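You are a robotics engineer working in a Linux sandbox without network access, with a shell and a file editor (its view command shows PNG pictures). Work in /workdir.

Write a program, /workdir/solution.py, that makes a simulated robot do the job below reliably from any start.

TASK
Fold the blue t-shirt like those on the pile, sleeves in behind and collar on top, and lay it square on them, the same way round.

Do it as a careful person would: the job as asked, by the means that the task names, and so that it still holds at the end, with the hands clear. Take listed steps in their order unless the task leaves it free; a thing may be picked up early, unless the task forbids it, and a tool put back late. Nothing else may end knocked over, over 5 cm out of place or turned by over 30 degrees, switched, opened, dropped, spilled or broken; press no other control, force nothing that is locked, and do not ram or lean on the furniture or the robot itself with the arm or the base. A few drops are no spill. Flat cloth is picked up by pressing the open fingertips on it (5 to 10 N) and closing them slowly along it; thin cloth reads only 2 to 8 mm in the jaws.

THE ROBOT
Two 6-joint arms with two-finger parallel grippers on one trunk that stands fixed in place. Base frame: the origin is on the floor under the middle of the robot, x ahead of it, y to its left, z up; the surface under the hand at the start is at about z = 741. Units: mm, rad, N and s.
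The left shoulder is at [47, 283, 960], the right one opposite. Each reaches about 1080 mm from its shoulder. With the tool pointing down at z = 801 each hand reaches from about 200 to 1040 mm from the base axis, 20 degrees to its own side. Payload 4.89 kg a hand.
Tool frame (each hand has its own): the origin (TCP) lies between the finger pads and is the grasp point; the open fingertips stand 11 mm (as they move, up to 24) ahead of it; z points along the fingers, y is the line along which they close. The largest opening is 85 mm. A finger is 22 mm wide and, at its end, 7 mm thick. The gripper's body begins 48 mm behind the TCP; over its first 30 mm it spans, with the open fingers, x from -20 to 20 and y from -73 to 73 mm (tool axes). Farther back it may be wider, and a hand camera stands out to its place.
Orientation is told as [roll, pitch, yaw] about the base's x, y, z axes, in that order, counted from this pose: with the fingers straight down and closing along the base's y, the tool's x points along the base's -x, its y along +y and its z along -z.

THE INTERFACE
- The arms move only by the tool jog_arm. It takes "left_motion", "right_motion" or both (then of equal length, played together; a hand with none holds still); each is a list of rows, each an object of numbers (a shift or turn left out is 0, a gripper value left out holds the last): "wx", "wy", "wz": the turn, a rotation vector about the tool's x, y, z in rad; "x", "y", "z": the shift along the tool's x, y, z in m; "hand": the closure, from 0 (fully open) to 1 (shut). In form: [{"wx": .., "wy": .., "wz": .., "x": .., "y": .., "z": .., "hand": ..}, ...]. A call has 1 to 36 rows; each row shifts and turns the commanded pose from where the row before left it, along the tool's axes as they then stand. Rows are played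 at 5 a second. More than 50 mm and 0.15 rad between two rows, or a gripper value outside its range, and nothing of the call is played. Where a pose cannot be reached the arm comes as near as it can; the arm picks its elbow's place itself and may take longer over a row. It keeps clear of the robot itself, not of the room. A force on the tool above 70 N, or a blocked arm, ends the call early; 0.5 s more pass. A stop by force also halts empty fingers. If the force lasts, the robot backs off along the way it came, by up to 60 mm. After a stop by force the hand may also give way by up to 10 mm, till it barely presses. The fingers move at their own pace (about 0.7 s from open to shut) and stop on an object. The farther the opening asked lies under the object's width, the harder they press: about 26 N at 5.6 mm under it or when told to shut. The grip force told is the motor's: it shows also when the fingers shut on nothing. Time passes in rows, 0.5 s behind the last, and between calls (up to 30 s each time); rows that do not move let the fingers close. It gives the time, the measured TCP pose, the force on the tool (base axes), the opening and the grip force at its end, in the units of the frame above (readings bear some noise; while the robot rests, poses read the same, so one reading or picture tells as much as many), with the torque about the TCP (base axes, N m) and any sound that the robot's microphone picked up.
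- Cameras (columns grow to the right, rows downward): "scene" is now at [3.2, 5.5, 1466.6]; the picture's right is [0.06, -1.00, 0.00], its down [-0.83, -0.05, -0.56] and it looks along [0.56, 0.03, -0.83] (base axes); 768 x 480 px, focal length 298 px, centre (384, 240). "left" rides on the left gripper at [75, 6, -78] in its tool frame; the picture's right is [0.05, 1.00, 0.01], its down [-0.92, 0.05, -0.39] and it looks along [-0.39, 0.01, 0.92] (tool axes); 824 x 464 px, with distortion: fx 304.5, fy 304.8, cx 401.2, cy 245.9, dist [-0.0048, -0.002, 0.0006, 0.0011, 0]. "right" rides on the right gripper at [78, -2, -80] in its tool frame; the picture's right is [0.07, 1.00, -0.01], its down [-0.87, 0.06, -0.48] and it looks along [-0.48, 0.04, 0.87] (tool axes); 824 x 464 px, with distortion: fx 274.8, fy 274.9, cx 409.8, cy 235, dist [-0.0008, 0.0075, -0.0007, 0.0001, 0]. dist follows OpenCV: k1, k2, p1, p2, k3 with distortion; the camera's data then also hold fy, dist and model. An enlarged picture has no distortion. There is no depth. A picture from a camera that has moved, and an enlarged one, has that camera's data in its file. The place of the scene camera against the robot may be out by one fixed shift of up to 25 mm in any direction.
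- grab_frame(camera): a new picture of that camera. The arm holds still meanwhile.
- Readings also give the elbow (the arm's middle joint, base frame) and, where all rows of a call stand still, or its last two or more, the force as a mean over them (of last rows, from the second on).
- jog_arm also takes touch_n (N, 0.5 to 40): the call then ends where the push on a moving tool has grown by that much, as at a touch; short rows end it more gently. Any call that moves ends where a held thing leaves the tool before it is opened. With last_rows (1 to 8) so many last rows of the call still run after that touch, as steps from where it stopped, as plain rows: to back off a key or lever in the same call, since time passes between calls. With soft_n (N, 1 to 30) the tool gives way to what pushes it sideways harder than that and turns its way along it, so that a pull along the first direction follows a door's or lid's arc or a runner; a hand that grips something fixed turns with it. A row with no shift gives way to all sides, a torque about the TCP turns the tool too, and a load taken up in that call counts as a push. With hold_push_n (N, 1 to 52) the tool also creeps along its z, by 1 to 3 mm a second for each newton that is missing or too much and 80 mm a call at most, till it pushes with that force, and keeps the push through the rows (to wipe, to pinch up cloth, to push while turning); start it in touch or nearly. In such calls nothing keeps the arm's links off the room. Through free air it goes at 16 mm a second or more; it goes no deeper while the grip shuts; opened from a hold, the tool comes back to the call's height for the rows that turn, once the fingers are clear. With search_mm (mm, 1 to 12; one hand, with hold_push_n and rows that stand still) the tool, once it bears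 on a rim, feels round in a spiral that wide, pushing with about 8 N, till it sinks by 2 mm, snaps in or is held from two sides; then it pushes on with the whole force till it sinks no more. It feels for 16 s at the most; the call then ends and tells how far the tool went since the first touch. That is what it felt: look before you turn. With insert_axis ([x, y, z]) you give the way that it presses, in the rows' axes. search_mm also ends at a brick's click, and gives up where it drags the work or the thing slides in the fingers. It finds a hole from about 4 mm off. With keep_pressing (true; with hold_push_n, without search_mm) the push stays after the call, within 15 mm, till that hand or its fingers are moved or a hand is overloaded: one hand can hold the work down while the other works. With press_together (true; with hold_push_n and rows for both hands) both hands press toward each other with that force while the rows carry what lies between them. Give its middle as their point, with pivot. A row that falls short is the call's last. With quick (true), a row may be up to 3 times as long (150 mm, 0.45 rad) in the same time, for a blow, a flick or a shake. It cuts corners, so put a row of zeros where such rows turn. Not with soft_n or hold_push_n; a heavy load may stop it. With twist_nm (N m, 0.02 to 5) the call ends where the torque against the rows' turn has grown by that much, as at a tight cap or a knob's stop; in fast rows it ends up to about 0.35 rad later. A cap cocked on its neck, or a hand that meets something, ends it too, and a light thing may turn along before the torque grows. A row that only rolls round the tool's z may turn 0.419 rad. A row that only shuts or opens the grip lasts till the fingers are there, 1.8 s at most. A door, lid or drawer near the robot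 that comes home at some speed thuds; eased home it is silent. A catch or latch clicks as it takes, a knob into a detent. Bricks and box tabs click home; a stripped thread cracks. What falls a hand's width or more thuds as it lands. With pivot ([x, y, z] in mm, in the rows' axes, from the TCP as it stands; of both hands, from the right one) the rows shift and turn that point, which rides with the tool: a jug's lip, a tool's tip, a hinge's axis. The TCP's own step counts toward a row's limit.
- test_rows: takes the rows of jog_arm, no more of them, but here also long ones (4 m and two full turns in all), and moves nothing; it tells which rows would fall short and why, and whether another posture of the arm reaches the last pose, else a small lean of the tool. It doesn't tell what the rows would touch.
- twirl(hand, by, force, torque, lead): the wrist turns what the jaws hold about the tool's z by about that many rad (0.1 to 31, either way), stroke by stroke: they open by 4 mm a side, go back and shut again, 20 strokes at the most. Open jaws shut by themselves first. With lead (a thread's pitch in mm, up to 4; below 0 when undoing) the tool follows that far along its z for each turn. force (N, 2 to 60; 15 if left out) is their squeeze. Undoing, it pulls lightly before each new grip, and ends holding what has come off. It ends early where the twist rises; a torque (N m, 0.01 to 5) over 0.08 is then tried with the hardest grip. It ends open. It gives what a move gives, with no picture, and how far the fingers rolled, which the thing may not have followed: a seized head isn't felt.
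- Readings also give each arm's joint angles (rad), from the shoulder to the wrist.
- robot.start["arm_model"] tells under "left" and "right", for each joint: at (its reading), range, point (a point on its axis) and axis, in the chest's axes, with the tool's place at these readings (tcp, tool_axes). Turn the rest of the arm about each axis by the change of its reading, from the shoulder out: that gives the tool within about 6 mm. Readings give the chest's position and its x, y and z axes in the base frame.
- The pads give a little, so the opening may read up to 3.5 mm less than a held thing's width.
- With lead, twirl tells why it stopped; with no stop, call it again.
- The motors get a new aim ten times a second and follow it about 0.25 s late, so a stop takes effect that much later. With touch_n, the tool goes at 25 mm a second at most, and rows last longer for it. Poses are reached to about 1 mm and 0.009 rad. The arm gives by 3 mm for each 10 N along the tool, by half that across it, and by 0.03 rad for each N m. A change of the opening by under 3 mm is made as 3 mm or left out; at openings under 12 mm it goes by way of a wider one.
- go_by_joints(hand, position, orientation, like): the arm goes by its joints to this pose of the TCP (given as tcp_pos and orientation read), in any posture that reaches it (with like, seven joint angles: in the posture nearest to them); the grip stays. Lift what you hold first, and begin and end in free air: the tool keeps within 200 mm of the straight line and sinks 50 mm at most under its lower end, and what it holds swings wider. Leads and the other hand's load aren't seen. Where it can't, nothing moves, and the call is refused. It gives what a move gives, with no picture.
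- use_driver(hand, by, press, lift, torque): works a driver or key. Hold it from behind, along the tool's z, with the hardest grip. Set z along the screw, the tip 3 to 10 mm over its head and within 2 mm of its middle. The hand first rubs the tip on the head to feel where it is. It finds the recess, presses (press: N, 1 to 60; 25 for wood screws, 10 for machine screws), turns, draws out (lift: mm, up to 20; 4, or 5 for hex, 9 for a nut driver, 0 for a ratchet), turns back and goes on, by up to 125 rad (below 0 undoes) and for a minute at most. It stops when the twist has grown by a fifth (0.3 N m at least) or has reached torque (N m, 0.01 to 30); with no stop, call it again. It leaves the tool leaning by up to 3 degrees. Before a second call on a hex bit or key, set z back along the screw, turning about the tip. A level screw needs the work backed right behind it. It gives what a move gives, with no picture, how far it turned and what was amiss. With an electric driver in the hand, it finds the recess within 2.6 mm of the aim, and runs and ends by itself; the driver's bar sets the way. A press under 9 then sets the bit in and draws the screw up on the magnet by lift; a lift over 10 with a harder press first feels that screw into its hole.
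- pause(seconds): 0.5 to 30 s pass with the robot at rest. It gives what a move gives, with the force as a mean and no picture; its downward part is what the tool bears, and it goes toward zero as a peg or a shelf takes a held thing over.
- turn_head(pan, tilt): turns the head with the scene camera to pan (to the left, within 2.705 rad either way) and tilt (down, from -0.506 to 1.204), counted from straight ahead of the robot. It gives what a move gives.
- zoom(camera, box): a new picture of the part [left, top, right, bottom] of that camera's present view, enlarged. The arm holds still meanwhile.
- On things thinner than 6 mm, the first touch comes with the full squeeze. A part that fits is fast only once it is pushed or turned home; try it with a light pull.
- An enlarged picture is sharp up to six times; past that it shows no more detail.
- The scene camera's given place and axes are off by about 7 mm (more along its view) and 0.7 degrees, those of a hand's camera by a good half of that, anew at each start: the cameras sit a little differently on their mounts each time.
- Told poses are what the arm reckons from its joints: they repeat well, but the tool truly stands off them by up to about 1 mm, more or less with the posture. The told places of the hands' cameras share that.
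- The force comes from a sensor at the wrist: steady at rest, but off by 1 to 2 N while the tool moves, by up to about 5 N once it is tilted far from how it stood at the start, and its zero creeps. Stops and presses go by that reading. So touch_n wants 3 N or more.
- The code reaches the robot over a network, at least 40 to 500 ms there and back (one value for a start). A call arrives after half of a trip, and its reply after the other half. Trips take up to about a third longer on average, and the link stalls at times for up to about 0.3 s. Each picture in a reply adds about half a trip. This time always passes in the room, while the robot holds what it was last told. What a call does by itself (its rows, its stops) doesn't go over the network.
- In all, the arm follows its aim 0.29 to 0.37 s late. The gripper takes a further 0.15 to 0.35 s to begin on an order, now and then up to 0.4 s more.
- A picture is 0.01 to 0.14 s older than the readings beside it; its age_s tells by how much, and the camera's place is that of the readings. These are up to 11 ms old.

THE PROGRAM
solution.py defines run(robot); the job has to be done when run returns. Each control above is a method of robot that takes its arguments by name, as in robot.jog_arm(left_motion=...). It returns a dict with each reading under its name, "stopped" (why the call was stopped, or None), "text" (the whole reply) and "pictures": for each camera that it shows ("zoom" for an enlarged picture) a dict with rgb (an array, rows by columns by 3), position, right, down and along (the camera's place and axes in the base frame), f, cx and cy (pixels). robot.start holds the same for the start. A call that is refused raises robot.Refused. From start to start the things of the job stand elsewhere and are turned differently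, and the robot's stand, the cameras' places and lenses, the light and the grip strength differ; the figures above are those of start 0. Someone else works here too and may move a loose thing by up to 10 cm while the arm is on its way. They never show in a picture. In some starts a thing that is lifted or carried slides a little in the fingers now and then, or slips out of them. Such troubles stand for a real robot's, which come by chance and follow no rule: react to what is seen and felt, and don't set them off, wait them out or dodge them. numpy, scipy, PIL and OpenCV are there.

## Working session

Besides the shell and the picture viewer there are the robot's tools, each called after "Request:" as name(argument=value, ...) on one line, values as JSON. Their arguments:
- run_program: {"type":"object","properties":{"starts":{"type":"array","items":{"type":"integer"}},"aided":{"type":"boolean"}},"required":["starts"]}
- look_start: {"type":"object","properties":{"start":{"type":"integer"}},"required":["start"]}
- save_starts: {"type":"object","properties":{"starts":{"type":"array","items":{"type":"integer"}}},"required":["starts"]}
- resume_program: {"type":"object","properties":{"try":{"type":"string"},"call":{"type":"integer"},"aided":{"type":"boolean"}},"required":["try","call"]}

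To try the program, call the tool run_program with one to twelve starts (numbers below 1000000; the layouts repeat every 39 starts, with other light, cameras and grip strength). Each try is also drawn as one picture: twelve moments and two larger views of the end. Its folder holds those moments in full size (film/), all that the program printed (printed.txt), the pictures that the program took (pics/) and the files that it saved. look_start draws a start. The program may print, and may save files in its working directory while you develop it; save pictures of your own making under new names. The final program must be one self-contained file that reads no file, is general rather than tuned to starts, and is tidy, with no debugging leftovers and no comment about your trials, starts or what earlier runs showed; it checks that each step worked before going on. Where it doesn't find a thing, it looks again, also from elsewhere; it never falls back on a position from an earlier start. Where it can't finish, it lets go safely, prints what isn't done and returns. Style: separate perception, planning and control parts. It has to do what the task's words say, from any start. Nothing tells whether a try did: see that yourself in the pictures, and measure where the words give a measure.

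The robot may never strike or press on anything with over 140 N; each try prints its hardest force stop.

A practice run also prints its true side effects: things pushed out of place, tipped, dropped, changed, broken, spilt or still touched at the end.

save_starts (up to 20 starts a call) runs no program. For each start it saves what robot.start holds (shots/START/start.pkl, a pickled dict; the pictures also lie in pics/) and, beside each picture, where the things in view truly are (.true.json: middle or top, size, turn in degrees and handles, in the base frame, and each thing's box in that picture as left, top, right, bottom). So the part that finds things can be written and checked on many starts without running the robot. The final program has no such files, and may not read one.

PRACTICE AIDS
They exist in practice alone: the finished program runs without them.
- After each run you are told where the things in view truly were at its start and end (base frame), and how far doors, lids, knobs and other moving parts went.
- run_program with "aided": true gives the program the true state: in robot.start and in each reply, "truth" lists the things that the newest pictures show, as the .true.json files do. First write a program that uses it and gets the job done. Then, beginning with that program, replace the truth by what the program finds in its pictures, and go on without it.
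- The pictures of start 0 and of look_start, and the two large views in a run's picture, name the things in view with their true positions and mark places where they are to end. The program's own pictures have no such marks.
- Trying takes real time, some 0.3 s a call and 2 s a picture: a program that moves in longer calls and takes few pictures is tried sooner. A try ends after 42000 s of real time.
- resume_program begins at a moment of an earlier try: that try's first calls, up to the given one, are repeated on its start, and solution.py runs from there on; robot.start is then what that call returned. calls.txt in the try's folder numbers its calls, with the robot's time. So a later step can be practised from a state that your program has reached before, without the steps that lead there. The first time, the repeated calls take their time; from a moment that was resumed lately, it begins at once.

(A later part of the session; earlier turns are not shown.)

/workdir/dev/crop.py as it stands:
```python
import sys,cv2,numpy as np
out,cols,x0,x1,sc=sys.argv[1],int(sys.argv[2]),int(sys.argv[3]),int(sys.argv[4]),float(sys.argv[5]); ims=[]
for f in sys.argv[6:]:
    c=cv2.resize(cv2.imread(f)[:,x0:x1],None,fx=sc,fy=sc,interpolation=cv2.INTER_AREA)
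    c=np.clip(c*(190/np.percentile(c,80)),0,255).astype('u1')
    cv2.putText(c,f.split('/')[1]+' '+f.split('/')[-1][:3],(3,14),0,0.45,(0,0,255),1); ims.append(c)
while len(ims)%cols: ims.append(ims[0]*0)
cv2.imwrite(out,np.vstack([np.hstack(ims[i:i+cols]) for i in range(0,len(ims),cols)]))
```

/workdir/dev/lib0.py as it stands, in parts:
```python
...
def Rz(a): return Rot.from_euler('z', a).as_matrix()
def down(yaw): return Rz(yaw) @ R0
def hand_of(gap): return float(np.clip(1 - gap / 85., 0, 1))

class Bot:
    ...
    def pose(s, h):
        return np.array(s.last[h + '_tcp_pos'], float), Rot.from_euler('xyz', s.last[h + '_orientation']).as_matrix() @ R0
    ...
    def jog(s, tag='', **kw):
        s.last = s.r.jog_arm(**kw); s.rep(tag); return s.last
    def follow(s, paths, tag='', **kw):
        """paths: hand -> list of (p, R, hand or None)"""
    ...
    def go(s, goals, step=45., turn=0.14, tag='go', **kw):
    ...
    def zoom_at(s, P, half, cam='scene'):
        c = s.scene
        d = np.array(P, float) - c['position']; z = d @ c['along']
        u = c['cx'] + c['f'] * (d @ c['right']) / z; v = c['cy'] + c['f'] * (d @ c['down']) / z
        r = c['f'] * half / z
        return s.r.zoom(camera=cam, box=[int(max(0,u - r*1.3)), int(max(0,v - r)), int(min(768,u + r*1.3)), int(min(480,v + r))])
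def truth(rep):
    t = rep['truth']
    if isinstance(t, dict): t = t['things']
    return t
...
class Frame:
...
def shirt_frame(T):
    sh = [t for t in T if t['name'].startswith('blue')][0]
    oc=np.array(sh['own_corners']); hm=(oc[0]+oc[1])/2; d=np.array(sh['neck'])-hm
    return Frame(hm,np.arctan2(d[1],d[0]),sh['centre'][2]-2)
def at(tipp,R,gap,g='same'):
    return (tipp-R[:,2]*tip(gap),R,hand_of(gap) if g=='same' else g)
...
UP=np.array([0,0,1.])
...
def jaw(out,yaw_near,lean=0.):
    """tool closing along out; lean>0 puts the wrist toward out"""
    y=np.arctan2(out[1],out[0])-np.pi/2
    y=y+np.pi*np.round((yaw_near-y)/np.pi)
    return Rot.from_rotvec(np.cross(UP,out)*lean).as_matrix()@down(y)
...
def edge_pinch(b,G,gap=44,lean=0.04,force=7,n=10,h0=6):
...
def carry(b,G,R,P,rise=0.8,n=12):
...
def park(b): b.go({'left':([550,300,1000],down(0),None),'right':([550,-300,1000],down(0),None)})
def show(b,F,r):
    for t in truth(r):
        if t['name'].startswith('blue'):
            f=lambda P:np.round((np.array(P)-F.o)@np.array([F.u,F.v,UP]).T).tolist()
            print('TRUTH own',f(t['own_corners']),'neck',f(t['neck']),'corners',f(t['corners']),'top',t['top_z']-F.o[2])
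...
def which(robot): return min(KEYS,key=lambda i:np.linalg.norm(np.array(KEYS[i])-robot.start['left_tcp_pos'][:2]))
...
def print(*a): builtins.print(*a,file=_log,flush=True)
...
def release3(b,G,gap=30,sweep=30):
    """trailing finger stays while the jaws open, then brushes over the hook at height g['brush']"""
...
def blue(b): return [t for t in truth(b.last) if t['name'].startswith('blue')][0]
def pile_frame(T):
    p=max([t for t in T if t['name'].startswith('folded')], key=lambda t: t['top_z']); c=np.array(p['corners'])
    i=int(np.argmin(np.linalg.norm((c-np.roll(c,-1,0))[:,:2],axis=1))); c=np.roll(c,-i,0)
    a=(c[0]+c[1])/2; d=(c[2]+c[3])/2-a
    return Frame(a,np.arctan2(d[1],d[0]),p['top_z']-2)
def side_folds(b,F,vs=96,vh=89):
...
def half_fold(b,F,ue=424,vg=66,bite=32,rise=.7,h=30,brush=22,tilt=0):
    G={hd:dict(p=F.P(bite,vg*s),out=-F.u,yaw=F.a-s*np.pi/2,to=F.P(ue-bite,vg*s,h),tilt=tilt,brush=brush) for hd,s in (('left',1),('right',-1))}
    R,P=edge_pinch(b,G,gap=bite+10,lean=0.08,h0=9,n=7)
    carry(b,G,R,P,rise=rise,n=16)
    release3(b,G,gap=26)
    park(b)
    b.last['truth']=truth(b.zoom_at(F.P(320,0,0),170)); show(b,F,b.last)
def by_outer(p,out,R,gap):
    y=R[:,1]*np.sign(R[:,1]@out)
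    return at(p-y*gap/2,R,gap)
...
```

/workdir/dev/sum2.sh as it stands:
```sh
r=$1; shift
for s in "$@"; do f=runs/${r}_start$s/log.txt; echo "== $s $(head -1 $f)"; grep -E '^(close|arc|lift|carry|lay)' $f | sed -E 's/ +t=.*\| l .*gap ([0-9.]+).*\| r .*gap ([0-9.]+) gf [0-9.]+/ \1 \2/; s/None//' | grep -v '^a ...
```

Request:
run_program(starts=[19,11,7,5,14,18], aided=true)

```text
start 19: the program ran to its end; ended at 88 s after 41 calls; force stops 0; side effects: none; picture: runs/010_start19/film.png
truly, at the start (base frame, mm): blue t-shirt middle [596.0, 2.0, 749.0], its own corners (two of the hem, then the upper outer ends) [[364.0, -164.0, 748.0], [364.0, 169.0, 749.0], [711.0, 254.0, 749.0], [709.0, -250.0, 749.0]], the middle of its top edge [798.0, 2.0, 748.0], 100% lying open; folded t-shirt middle [490.0, -485.0, 776.0]; folded t-shirt middle [496.0, -478.0, 757.0]
truly, at the end (base frame, mm): blue t-shirt middle [495.0, -488.0, 803.0], its own corners (two of the hem, then the upper outer ends) [[573.0, -483.0, 792.0], [569.0, -506.0, 791.0], [545.0, -446.0, 809.0], [527.0, -544.0, 799.0]], the middle of its top edge [610.0, -488.0, 775.0], 24% lying open; folded t-shirt middle [489.0, -485.0, 776.0]; folded t-shirt middle [495.0, -478.0, 756.0]

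start 11: the program ran to its end; ended at 119 s after 50 calls; force stops 0; side effects: none; picture: runs/010_start11/film.png
truly, at the start (base frame, mm): blue t-shirt middle [594.0, 64.0, 752.0], its own corners (two of the hem, then the upper outer ends) [[370.0, -112.0, 752.0], [356.0, 221.0, 752.0], [699.0, 321.0, 753.0], [719.0, -183.0, 753.0]], the middle of its top edge [797.0, 72.0, 752.0], 100% lying open; folded t-shirt middle [537.0, -325.0, 780.0]; folded t-shirt middle [546.0, -325.0, 760.0]
truly, at the end (base frame, mm): blue t-shirt middle [493.0, -289.0, 804.0], its own corners (two of the hem, then the upper outer ends) [[551.0, -360.0, 802.0], [539.0, -377.0, 793.0], [563.0, -273.0, 808.0], [459.0, -346.0, 807.0]], the middle of its top edge [567.0, -380.0, 792.0], 25% lying open; folded t-shirt middle [537.0, -325.0, 779.0]; folded t-shirt middle [546.0, -325.0, 760.0]

start 7: the program ran to its end; ended at 111 s after 50 calls; force stops 0; side effects: none; picture: runs/010_start7/film.png
truly, at the start (base frame, mm): blue t-shirt middle [608.0, 49.0, 740.0], its own corners (two of the hem, then the upper outer ends) [[392.0, -138.0, 739.0], [362.0, 194.0, 740.0], [699.0, 311.0, 740.0], [745.0, -192.0, 740.0]], the middle of its top edge [810.0, 68.0, 739.0], 100% lying open; folded t-shirt middle [521.0, -420.0, 767.0]; folded t-shirt middle [527.0, -414.0, 748.0]
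truly, at the end (base frame, mm): blue t-shirt middle [451.0, -427.0, 788.0], its own corners (two of the hem, then the upper outer ends) [[543.0, -409.0, 791.0], [554.0, -403.0, 780.0], [474.0, -366.0, 799.0], [481.0, -485.0, 779.0]], the middle of its top edge [571.0, -417.0, 792.0], 24% lying open; folded t-shirt middle [521.0, -420.0, 766.0]; folded t-shirt middle [527.0, -414.0, 747.0]

start 5: the program ran to its end; ended at 82 s after 42 calls; force stops 0; side effects: none; picture: runs/010_start5/film.png
truly, at the start (base frame, mm): blue t-shirt middle [605.0, 47.0, 743.0], its own corners (two of the hem, then the upper outer ends) [[385.0, -136.0, 743.0], [362.0, 196.0, 743.0], [701.0, 307.0, 744.0], [737.0, -197.0, 744.0]], the middle of its top edge [807.0, 61.0, 742.0], 100% lying open; folded t-shirt middle [514.0, -296.0, 771.0]; folded t-shirt middle [521.0, -291.0, 751.0]
truly, at the end (base frame, mm): blue t-shirt middle [484.0, -288.0, 797.0], its own corners (two of the hem, then the upper outer ends) [[534.0, -318.0, 798.0], [543.0, -310.0, 788.0], [559.0, -256.0, 789.0], [498.0, -341.0, 788.0]], the middle of its top edge [616.0, -316.0, 783.0], 25% lying open; folded t-shirt middle [514.0, -297.0, 770.0]; folded t-shirt middle [521.0, -291.0, 750.0]

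start 14: the program ran to its end; ended at 97 s after 42 calls; force stops 0; side effects: none; picture: runs/010_start14/film.png
truly, at the start (base frame, mm): blue t-shirt middle [655.0, -29.0, 743.0], its own corners (two of the hem, then the upper outer ends) [[437.0, -214.0, 742.0], [410.0, 118.0, 743.0], [749.0, 231.0, 743.0], [789.0, -272.0, 743.0]], the middle of its top edge [857.0, -13.0, 742.0], 100% lying open; folded t-shirt middle [530.0, -409.0, 770.0]; folded t-shirt middle [537.0, -412.0, 750.0]
truly, at the end (base frame, mm): blue t-shirt middle [523.0, -383.0, 796.0], its own corners (two of the hem, then the upper outer ends) [[570.0, -474.0, 795.0], [550.0, -476.0, 793.0], [594.0, -369.0, 795.0], [480.0, -432.0, 791.0]], the middle of its top edge [577.0, -489.0, 787.0], 24% lying open; folded t-shirt middle [530.0, -409.0, 770.0]; folded t-shirt middle [537.0, -412.0, 750.0]

start 18: the program ran to its end; ended at 94 s after 49 calls; force stops 0; side effects: none; picture: runs/010_start18/film.png
truly, at the start (base frame, mm): blue t-shirt middle [576.0, 121.0, 737.0], its own corners (two of the hem, then the upper outer ends) [[352.0, -55.0, 737.0], [337.0, 277.0, 737.0], [679.0, 378.0, 738.0], [702.0, -126.0, 738.0]], the middle of its top edge [778.0, 130.0, 737.0], 100% lying open; folded t-shirt middle [521.0, -335.0, 765.0]; folded t-shirt middle [522.0, -327.0, 745.0]
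truly, at the end (base frame, mm): blue t-shirt middle [513.0, -367.0, 791.0], its own corners (two of the hem, then the upper outer ends) [[567.0, -309.0, 786.0], [659.0, -329.0, 777.0], [477.0, -301.0, 792.0], [577.0, -381.0, 786.0]], the middle of its top edge [587.0, -279.0, 777.0], 27% lying open; folded t-shirt middle [520.0, -336.0, 764.0]; folded t-shirt middle [522.0, -327.0, 744.0]
```

```bash
cd /workdir; bash dev/sum2.sh 010 19 11 7 5 14 18; python3 dev/crop.py pics/a.png 6 160 610 0.7 $(for k in 3 4 5 6; do for s in 19 11 7 5 14 18; do ls runs/010_start$s/pics/*zoom.png | sed -n ${k}p; done; done)
```

```text
== 19 {'mode': 'self', 'adv': 30, 'end': 0, 'air': 0, 'drag': 70, 'vh': 82}
close 2.4 2.0 ;close 2.0 2.4 ;close 3.2 3.2 ;close 26.0 5.6 ;lift 26.4 5.2 ;carry 26.0 4.4 ;lay 26.0 4.4 ;
TRUTH own [[418, -3, 4], [415, 24, 5], [334, -40, 17], [342, 54, 13]] neck [428, -3, 1] corners [[222, 85, 21], [218, -81, 10], [423, -85, 4], [427, 75, 10]] top 33
TRUTH own [[197, 3, 7], [193, -20, 6], [169, 40, 24], [151, -58, 14]] neck [234, -2, -10] corners [[20, 75, 18], [28, -81, 25], [242, -60, 18], [244, 64, 13]] top 45
== 11 {'mode': 'deep', 'adv': 55, 'end': 0.6, 'air': 0, 'drag': 0, 'vh': 82}
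close 3.1 2.1 ;close 3.1 3.1 ;close 3.1 4.4 ;close 8.0 60.5 ;close 7.6 7.6 ;lift 40.3 7.6 ;carry 40.3 7.6 ;carry 40.3 7.6 ;lay 40.3 7.6 ;
TRUTH own [[417, 2, 4], [423, 18, 5], [328, -55, 14], [339, 60, 11]] neck [422, -3, 2] corners [[212, 81, 13], [217, -86, 15], [415, -91, 9], [417, 82, 18]] top 33
TRUTH own [[151, -11, 13], [156, -32, 4], [93, 54, 19], [81, -72, 18]] neck [177, -12, 3] corners [[-24, -86, 1], [178, -86, 6], [174, 66, 4], [-29, 69, 10]] top 40
== 7 {'mode': 'deep', 'adv': 55, 'end': 0.3, 'air': 1.1, 'drag': 0, 'vh': 82}
close 3.5 2.7 ;close 2.7 3.5 ;close 3.5 3.2 ;close 8.1 59.9 ;close 7.6 8.1 ;lift 40.8 8.1 ;carry 40.8 8.1 ;lay 40.8 8.1 ;
TRUTH own [[418, -5, 3], [416, 16, 4], [338, -60, 13], [346, 61, 10]] neck [429, -7, 1] corners [[221, 90, 16], [215, -77, 10], [423, -88, 2], [431, 75, 3]] top 34
TRUTH own [[135, 13, 15], [146, 19, 4], [66, 55, 23], [74, -64, 3]] neck [163, 5, 16] corners [[-56, 50, -9], [-16, -85, -12], [174, -67, 11], [145, 80, 9]] top 37
== 5 {'mode': 'self', 'adv': 30, 'end': 0.3, 'air': 1.1, 'drag': 0, 'vh': 76}
close 3.1 2.0 ;close 2.0 2.8 ;close 2.8 3.6 ;close 25.5 6.7 ;lift 25.5 6.4 ;carry 25.5 5.6 ;lay 25.5 5.6 ;
TRUTH own [[406, 11, 3], [411, 18, 7], [336, -52, 14], [341, 49, 17]] neck [426, -3, 1] corners [[211, 86, 11], [215, -81, 6], [416, -91, 9], [426, 79, 6]] top 40
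TRUTH own [[140, -16, 18], [147, -6, 8], [151, 50, 9], [110, -46, 8]] neck [220, 4, 3] corners [[-9, -72, 14], [215, -53, 2], [218, 76, 9], [-9, 72, 10]] top 42
== 14 {'mode': 'hold', 'adv': 35, 'end': 0.6, 'air': 0, 'drag': 70, 'vh': 76}
close 3.7 3.0 ;close 3.0 3.0 ;close 3.7 4.4 ;close 0.0 8.9 ;lift 42.5 8.1 ;carry 42.5 7.8 ;lay 42.5 7.8 ;
TRUTH own [[424, 10, 4], [423, 20, 7], [325, -60, 14], [344, 59, 12]] neck [422, -1, 1] corners [[215, 87, 14], [220, -78, 8], [412, -88, 9], [416, 85, 19]] top 36
TRUTH own [[188, 18, 16], [184, -2, 14], [97, 75, 16], [120, -54, 12]] neck [205, 20, 8] corners [[2, -83, 31], [226, -33, 3], [193, 89, 7], [-5, 69, 27]] top 47
== 18 {'mode': 'deep', 'adv': 55, 'end': 0, 'air': 0, 'drag': 70, 'vh': 76}
close 4.3 2.4 ;close 3.2 3.2 ;close 5.1 5.7 ;close 8.9 60.8 ;close 8.4 8.4 ;lift 40.5 8.4 ;carry 40.5 8.4 ;lay 40.5 8.4 ;
TRUTH own [[411, 5, 3], [409, 17, 6], [328, -51, 14], [345, 61, 14]] neck [424, -5, 2] corners [[214, -75, 14], [413, -92, 8], [425, 77, 6], [210, 89, 15]] top 34
TRUTH own [[167, -4, 13], [232, -72, 4], [98, 54, 19], [135, -69, 13]] neck [201, 10, 4] corners [[-24, 24, 35], [48, -119, 31], [232, -72, 4], [178, 88, 10]] top 73
```

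View /workdir/pics/a.png

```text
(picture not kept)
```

```bash
cd /workdir; cat >> dev/lib0.py <<'EOF'
def packet_frame(b,z):
    t=blue(b); c=np.array(t['centre']); d=np.array(t['neck'])-c
    return Frame(c,np.arctan2(d[1],d[0]),z)
def wrap(a): return (a+np.pi)%(2*np.pi)-np.pi
def c2h(b,F,rise=.55,vg=70,ue=0):
    G={hd:dict(p=F.P(398,vg*s),out=F.u,yaw=F.a-s*np.pi/2,to=F.P(ue+32,vg*s,30),tilt=0,brush=24) for hd,s in (('left',1),('right',-1))}
    R,P=edge_pinch(b,G,gap=44,lean=0.08,h0=9,n=7)
    carry(b,G,R,P,rise=rise,n=16)
    release3(b,G,gap=26)
    park(b)
    b.last['truth']=truth(b.zoom_at(F.P(110,0,0),170)); show(b,F,b.last)
def twist(b,K,goal,turn,force=4):
    y0=K.a+np.pi/2; y0+=np.pi*np.round((-turn/2-y0)/np.pi)
    b.go({'right':at(K.P(0,0,70),down(y0),85)})
    b.go({'right':at(K.P(0,0,14),down(y0),85)},step=20)
    b.jog('press',right_motion=[{}]*4,hold_push_n=force)
    p,R=b.pose('right')
    b.go({'right':(np.array([goal[0],goal[1],p[2]]),down(y0+turn),None)},step=20,tag='twist') if abs(turn)<3 else b.follow({'right':[(p+(np.array([goal[0],goal[1],p[2]])-p)*f,down(y0+turn*f),None) for f in np.linspace(0,1,24)[1:]]},'twist')
    p,R=b.pose('right')
    b.follow({'right':[(p+UP*45,R,None),(np.array([550,-300,1000]),down(0),None)]})
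    b.last['truth']=truth(b.zoom_at(np.array([goal[0],goal[1],K.o[2]]),170))
def hammock(b,K,PF,tilt,adv,squeeze=0,w=86,gap=55,du=0):
    H=(('left',1),('right',-1))
    if K.v[1]<0: H=(('left',-1),('right',1))
    R={h:jaw(K.v*s,0,tilt) for h,s in H}; hh=7*np.sin(tilt)+1
    b.go({h:by_outer(K.P(du,s*(w+15),50),K.v*s,R[h],gap) for h,s in H})
    b.go({h:by_outer(K.P(du,s*(w+15),hh),K.v*s,R[h],gap) for h,s in H},step=15)
    b.go({h:by_outer(K.P(du,s*(w-adv),hh),K.v*s,R[h],gap) for h,s in H},step=12)
    b.r.grab_frame(camera='right')
    b.follow({h:[by_outer(K.P(du,s*(w-adv),hh+1),K.v*s,R[h],x)[:2]+(hand_of(max(0,x-8)),) for x in list(np.linspace(gap,0,6))+[0]] for h,s in H},'close')
    b.r.grab_frame(camera='right')
    b.go({h:at(K.P(du,s*(w-adv-squeeze),150),R[h],0) for h,s in H},step=25,tag='lift')
    b.zoom_at(K.P(0,0,110),190); show(b,K,b.last)
    turn=wrap(PF.a-K.a); turn-=np.pi*np.round(turn/np.pi)
    K2=Frame(PF.P(106,0),K.a+turn,PF.o[2])
    R={h:Rz(turn)@R[h] for h in R}
    b.go({h:at(K2.P(du,s*(w-adv-squeeze),115),R[h],0) for h,s in H},step=30,tag='carry')
    b.go({h:at(K2.P(du,s*(w-adv+3),14),R[h],0) for h,s in H},step=20,tag='lay')
    b.r.grab_frame(camera='right')
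    paths={}
    for h,s in H:
        q=K2.P(du,s*(w-adv+3),14)
        paths[h]=[by_outer(q,K2.v*s,R[h],x)[:2]+(hand_of(40),) for x in (1,20,40)]+[by_outer(q+K2.v*s*d,K2.v*s,R[h],40) for d in (12,24,36,50)]+[by_outer(q+K2.v*s*60+UP*45,K2.v*s,R[h],40)]
    b.follow(paths,'release')
    b.go({'left':([550,200,1000],down(0),0),'right':([700,-450,1050],down(0),0)})
    show(b,PF,b.zoom_at(PF.P(110,0,0),170))
EOF
cat > dev/e9.py <<'EOF'
V={9:dict(rise=.55,ham=dict(tilt=.5,adv=15)),
   7:dict(rise=.9,ham=dict(tilt=.8,adv=22)),
   5:dict(rise=.35,ham=dict(tilt=.3,adv=15,squeeze=10)),
   19:dict(rise=0,ham=dict(tilt=.8,adv=22,squeeze=15)),
   0:dict(rise=.7,ham=dict(tilt=.6,adv=30)),
   13:dict(rise=0,ham=dict(tilt=.5,adv=15)),
}
def run(robot):
    b = Bot(robot); b.scene = robot.start['pictures']['scene']
    F = shirt_frame(truth(robot.start)); v=V[which(robot)]; print(v)
    PF=pile_frame(truth(robot.start))
    side_folds(b,F,95,84)
    if v['rise']: c2h(b,F,v['rise'])
    else: half_fold(b,F,ue=405,vg=64,bite=28,rise=.55)
    K=packet_frame(b,F.o[2])
    turn=wrap(PF.a-K.a) if v['rise'] else wrap(PF.a-K.a+np.pi)
    twist(b,K,[520,-30],turn)
    show(b,Frame([520,-30],K.a+turn,K.o[2]),b.last)
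    K=packet_frame(b,F.o[2])
    hammock(b,K,PF,**v['ham'])
EOF
cat dev/lib0.py dev/e9.py > solution.py
```

```text
(no output)
```

Request:
run_program(starts=[9,7,5,19,0,13], aided=true)

```text
start 9: the program ran to its end; ended at 90 s after 44 calls; force stops 0; side effects: none; picture: runs/011_start9/film.png
truly, at the start (base frame, mm): blue t-shirt middle [539.0, 126.0, 751.0], its own corners (two of the hem, then the upper outer ends) [[299.0, -28.0, 751.0], [317.0, 305.0, 751.0], [667.0, 372.0, 752.0], [640.0, -132.0, 751.0]], the middle of its top edge [741.0, 116.0, 751.0], 100% lying open; folded t-shirt middle [484.0, -365.0, 779.0]; folded t-shirt middle [490.0, -360.0, 759.0]
truly, at the end (base frame, mm): blue t-shirt middle [487.0, -264.0, 794.0], its own corners (two of the hem, then the upper outer ends) [[577.0, -279.0, 788.0], [577.0, -266.0, 750.0], [503.0, -267.0, 819.0], [523.0, -255.0, 763.0]], the middle of its top edge [573.0, -324.0, 799.0], 16% lying open; folded t-shirt middle [484.0, -365.0, 777.0]; folded t-shirt middle [490.0, -360.0, 758.0]

start 7: the program ran to its end; ended at 102 s after 44 calls; force stops 0; side effects: none; picture: runs/011_start7/film.png
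truly, at the start (base frame, mm): blue t-shirt middle [608.0, 49.0, 740.0], its own corners (two of the hem, then the upper outer ends) [[392.0, -138.0, 739.0], [362.0, 194.0, 740.0], [699.0, 311.0, 740.0], [745.0, -192.0, 740.0]], the middle of its top edge [810.0, 68.0, 739.0], 100% lying open; folded t-shirt middle [521.0, -420.0, 767.0]; folded t-shirt middle [527.0, -414.0, 748.0]
truly, at the end (base frame, mm): blue t-shirt middle [510.0, -405.0, 791.0], its own corners (two of the hem, then the upper outer ends) [[585.0, -386.0, 778.0], [575.0, -456.0, 778.0], [542.0, -342.0, 809.0], [522.0, -329.0, 795.0]], the middle of its top edge [591.0, -405.0, 781.0], 22% lying open; folded t-shirt middle [521.0, -420.0, 765.0]; folded t-shirt middle [527.0, -414.0, 747.0]

start 5: the program ran to its end; ended at 86 s after 44 calls; force stops 0; side effects: none; picture: runs/011_start5/film.png
truly, at the start (base frame, mm): blue t-shirt middle [605.0, 47.0, 743.0], its own corners (two of the hem, then the upper outer ends) [[385.0, -136.0, 743.0], [362.0, 196.0, 743.0], [701.0, 307.0, 744.0], [737.0, -197.0, 744.0]], the middle of its top edge [807.0, 61.0, 742.0], 100% lying open; folded t-shirt middle [514.0, -296.0, 771.0]; folded t-shirt middle [521.0, -291.0, 751.0]
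truly, at the end (base frame, mm): blue t-shirt middle [500.0, -282.0, 795.0], its own corners (two of the hem, then the upper outer ends) [[568.0, -238.0, 780.0], [546.0, -375.0, 781.0], [538.0, -230.0, 798.0], [493.0, -344.0, 792.0]], the middle of its top edge [578.0, -304.0, 783.0], 22% lying open; folded t-shirt middle [514.0, -296.0, 769.0]; folded t-shirt middle [521.0, -291.0, 750.0]

start 19: the program ran to its end; ended at 97 s after 44 calls; force stops 0; side effects: none; picture: runs/011_start19/film.png
truly, at the start (base frame, mm): blue t-shirt middle [596.0, 2.0, 749.0], its own corners (two of the hem, then the upper outer ends) [[364.0, -164.0, 748.0], [364.0, 169.0, 749.0], [711.0, 254.0, 749.0], [709.0, -250.0, 749.0]], the middle of its top edge [798.0, 2.0, 748.0], 100% lying open; folded t-shirt middle [490.0, -485.0, 776.0]; folded t-shirt middle [496.0, -478.0, 757.0]
truly, at the end (base frame, mm): blue t-shirt middle [481.0, -492.0, 801.0], its own corners (two of the hem, then the upper outer ends) [[397.0, -458.0, 786.0], [403.0, -514.0, 787.0], [464.0, -434.0, 803.0], [457.0, -550.0, 805.0]], the middle of its top edge [413.0, -496.0, 788.0], 21% lying open; folded t-shirt middle [490.0, -486.0, 775.0]; folded t-shirt middle [496.0, -479.0, 756.0]

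start 0: the program ran to its end; ended at 92 s after 44 calls; force stops 0; side effects: none; picture: runs/011_start0/film.png
truly, at the start (base frame, mm): blue t-shirt middle [554.0, -31.0, 743.0], its own corners (two of the hem, then the upper outer ends) [[394.0, -268.0, 743.0], [279.0, 45.0, 743.0], [574.0, 245.0, 744.0], [749.0, -229.0, 744.0]], the middle of its top edge [744.0, 39.0, 742.0], 100% lying open; folded t-shirt middle [416.0, -385.0, 771.0]; folded t-shirt middle [420.0, -377.0, 751.0]
truly, at the end (base frame, mm): blue t-shirt middle [403.0, -367.0, 796.0], its own corners (two of the hem, then the upper outer ends) [[487.0, -333.0, 784.0], [493.0, -391.0, 783.0], [409.0, -301.0, 810.0], [403.0, -327.0, 789.0]], the middle of its top edge [496.0, -344.0, 783.0], 22% lying open; folded t-shirt middle [415.0, -385.0, 769.0]; folded t-shirt middle [420.0, -377.0, 750.0]

start 13: the program ran to its end; ended at 95 s after 44 calls; force stops 0; side effects: none; picture: runs/011_start13/film.png
truly, at the start (base frame, mm): blue t-shirt middle [573.0, -57.0, 737.0], its own corners (two of the hem, then the upper outer ends) [[382.0, -269.0, 736.0], [312.0, 56.0, 737.0], [632.0, 214.0, 737.0], [739.0, -279.0, 737.0]], the middle of its top edge [771.0, -14.0, 736.0], 100% lying open; folded t-shirt middle [400.0, -441.0, 764.0]; folded t-shirt middle [402.0, -433.0, 745.0]
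truly, at the end (base frame, mm): blue t-shirt middle [426.0, -497.0, 784.0], its own corners (two of the hem, then the upper outer ends) [[311.0, -407.0, 777.0], [337.0, -547.0, 768.0], [423.0, -465.0, 772.0], [416.0, -554.0, 788.0]], the middle of its top edge [346.0, -537.0, 772.0], 21% lying open; folded t-shirt middle [399.0, -441.0, 763.0]; folded t-shirt middle [402.0, -433.0, 744.0]
```

```bash
cd /workdir; r=$(ls runs | tail -1 | cut -c1-3); bash dev/sum2.sh $r 9 7 5 19 0 13; python3 dev/crop.py pics/a.png 6 160 610 0.7 $(for k in 3 4 5 6; do for s in 9 7 5 19 0 13; do ls runs/${r}_start$s/pics/*zoom.png | sed -n ${k}p; done; done)
```

```text
== 9 {'rise': 0.55, 'ham': {'tilt': 0.5, 'adv': 15}}
close 2.4 2.0 ;close 2.9 2.9 ;close 3.3 3.3 ;close 7.9 7.3 ;lift 7.3 5.5 ;carry 6.8 0.0 stopped in row 12 (right hand): the held thing left the tool; the commanded pose is now the measured one;lay 6.8 0.0 ;
TRUTH own [[-3, -2, 16], [-2, 19, 10], [69, -55, 13], [54, 55, 11]] neck [-14, 2, 17] corners [[-11, -79, 22], [188, -87, 18], [189, 79, 14], [-6, 85, 2]] top 35
TRUTH own [[199, 96, 1], [198, 109, -37], [124, 101, 32], [143, 114, -24]] neck [199, 50, 12] corners [[34, 47, 6], [199, 50, 12], [197, 180, -27], [48, 160, 25]] top 64
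carry      t=82.3 rt=911  stopped in row 12 (right hand): the held thing left the tool; the commanded pose is now the measured one
== 7 {'rise': 0.9, 'ham': {'tilt': 0.8, 'adv': 22}}
close 4.1 3.2 ;close 2.7 2.7 ;close 5.9 2.4 ;close 9.2 7.3 ;lift 8.4 6.8 ;carry 8.4 6.5 ;lay 8.4 4.3 ;
TRUTH own [[8, -7, 15], [10, 25, 9], [69, -64, 20], [89, -77, 13]] neck [-13, -5, 2] corners [[-11, 74, 29], [-9, -85, 21], [196, -82, 15], [188, 84, 12]] top 38
TRUTH own [[177, 36, 2], [168, -34, 2], [134, 80, 33], [114, 93, 19]] neck [183, 17, 5] corners [[14, 94, 10], [24, -70, 23], [203, -62, 5], [197, 100, 3]] top 44
== 5 {'rise': 0.35, 'ham': {'tilt': 0.3, 'adv': 15, 'squeeze': 10}}
close 3.1 2.0 ;close 3.6 2.8 ;close 2.8 4.8 ;close 5.6 5.6 ;lift 5.3 4.8 ;carry 5.3 4.8 ;lay 5.6 4.8 ;
TRUTH own [[-21, 10, 10], [-19, 36, 15], [79, -50, 15], [83, 67, 8]] neck [-1, -5, 18] corners [[-20, 106, 1], [-31, -57, 5], [181, -72, 11], [180, 92, 25]] top 33
TRUTH own [[155, 70, 0], [164, -69, 1], [124, 71, 18], [106, -50, 12]] neck [180, 8, 3] corners [[3, -50, 27], [138, -99, 5], [201, 74, 5], [38, 108, 17]] top 39
== 19 {'rise': 0, 'ham': {'tilt': 0.8, 'adv': 22, 'squeeze': 15}}
close 2.4 2.0 ;close 1.6 2.4 ;close 3.2 3.2 ;close 7.2 7.6 ;lift 6.8 6.8 ;carry 6.8 6.8 ;lay 7.2 7.2 ;
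TRUTH own [[419, -21, 4], [416, 22, 4], [332, -62, 11], [340, 55, 14]] neck [426, -0, 1] corners [[216, 83, 23], [223, -83, 12], [422, -81, 5], [424, 82, 5]] top 36
TRUTH own [[21, 27, 1], [27, -29, 2], [88, 51, 18], [81, -65, 20]] neck [37, -11, 3] corners [[13, 75, 13], [11, -92, 13], [199, -79, 11], [180, 78, 11]] top 41
== 0 {'rise': 0.7, 'ham': {'tilt': 0.6, 'adv': 30}}
close 4.4 2.7 ;close 3.2 3.2 ;close 4.1 6.8 ;close 13.9 8.8 ;lift 9.5 7.7 ;carry 10.0 7.7 ;lay 9.5 5.6 ;
TRUTH own [[9, -8, 10], [12, 20, 10], [80, -54, 17], [91, -45, 8]] neck [-4, 1, 9] corners [[-1, 87, 22], [-4, -78, 26], [203, -82, 10], [196, 84, 14]] top 38
TRUTH own [[197, 34, 4], [189, -23, 3], [128, 84, 30], [116, 60, 9]] neck [203, 22, 3] corners [[21, 95, -1], [25, -70, 11], [202, -57, 8], [200, 110, 8]] top 43
== 13 {'rise': 0, 'ham': {'tilt': 0.5, 'adv': 15}}
close 2.9 2.1 ;close 2.5 4.0 ;close 6.1 3.2 ;close 0.0 7.6 ;lift 0.0 7.6 ;carry 0.0 7.6 ;lay 0.0 7.6 ;
TRUTH own [[424, -22, 5], [424, 22, 4], [333, -67, 10], [337, 61, 10]] neck [424, 2, 1] corners [[219, 83, 18], [221, -82, 17], [417, -88, 7], [421, 83, 6]] top 35
TRUTH own [[48, 70, 4], [12, -68, -5], [125, -30, -1], [81, -108, 15]] neck [25, -62, -1] corners [[48, 70, 4], [9, -108, -14], [169, -142, -33], [210, -2, 15]] top 53
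```

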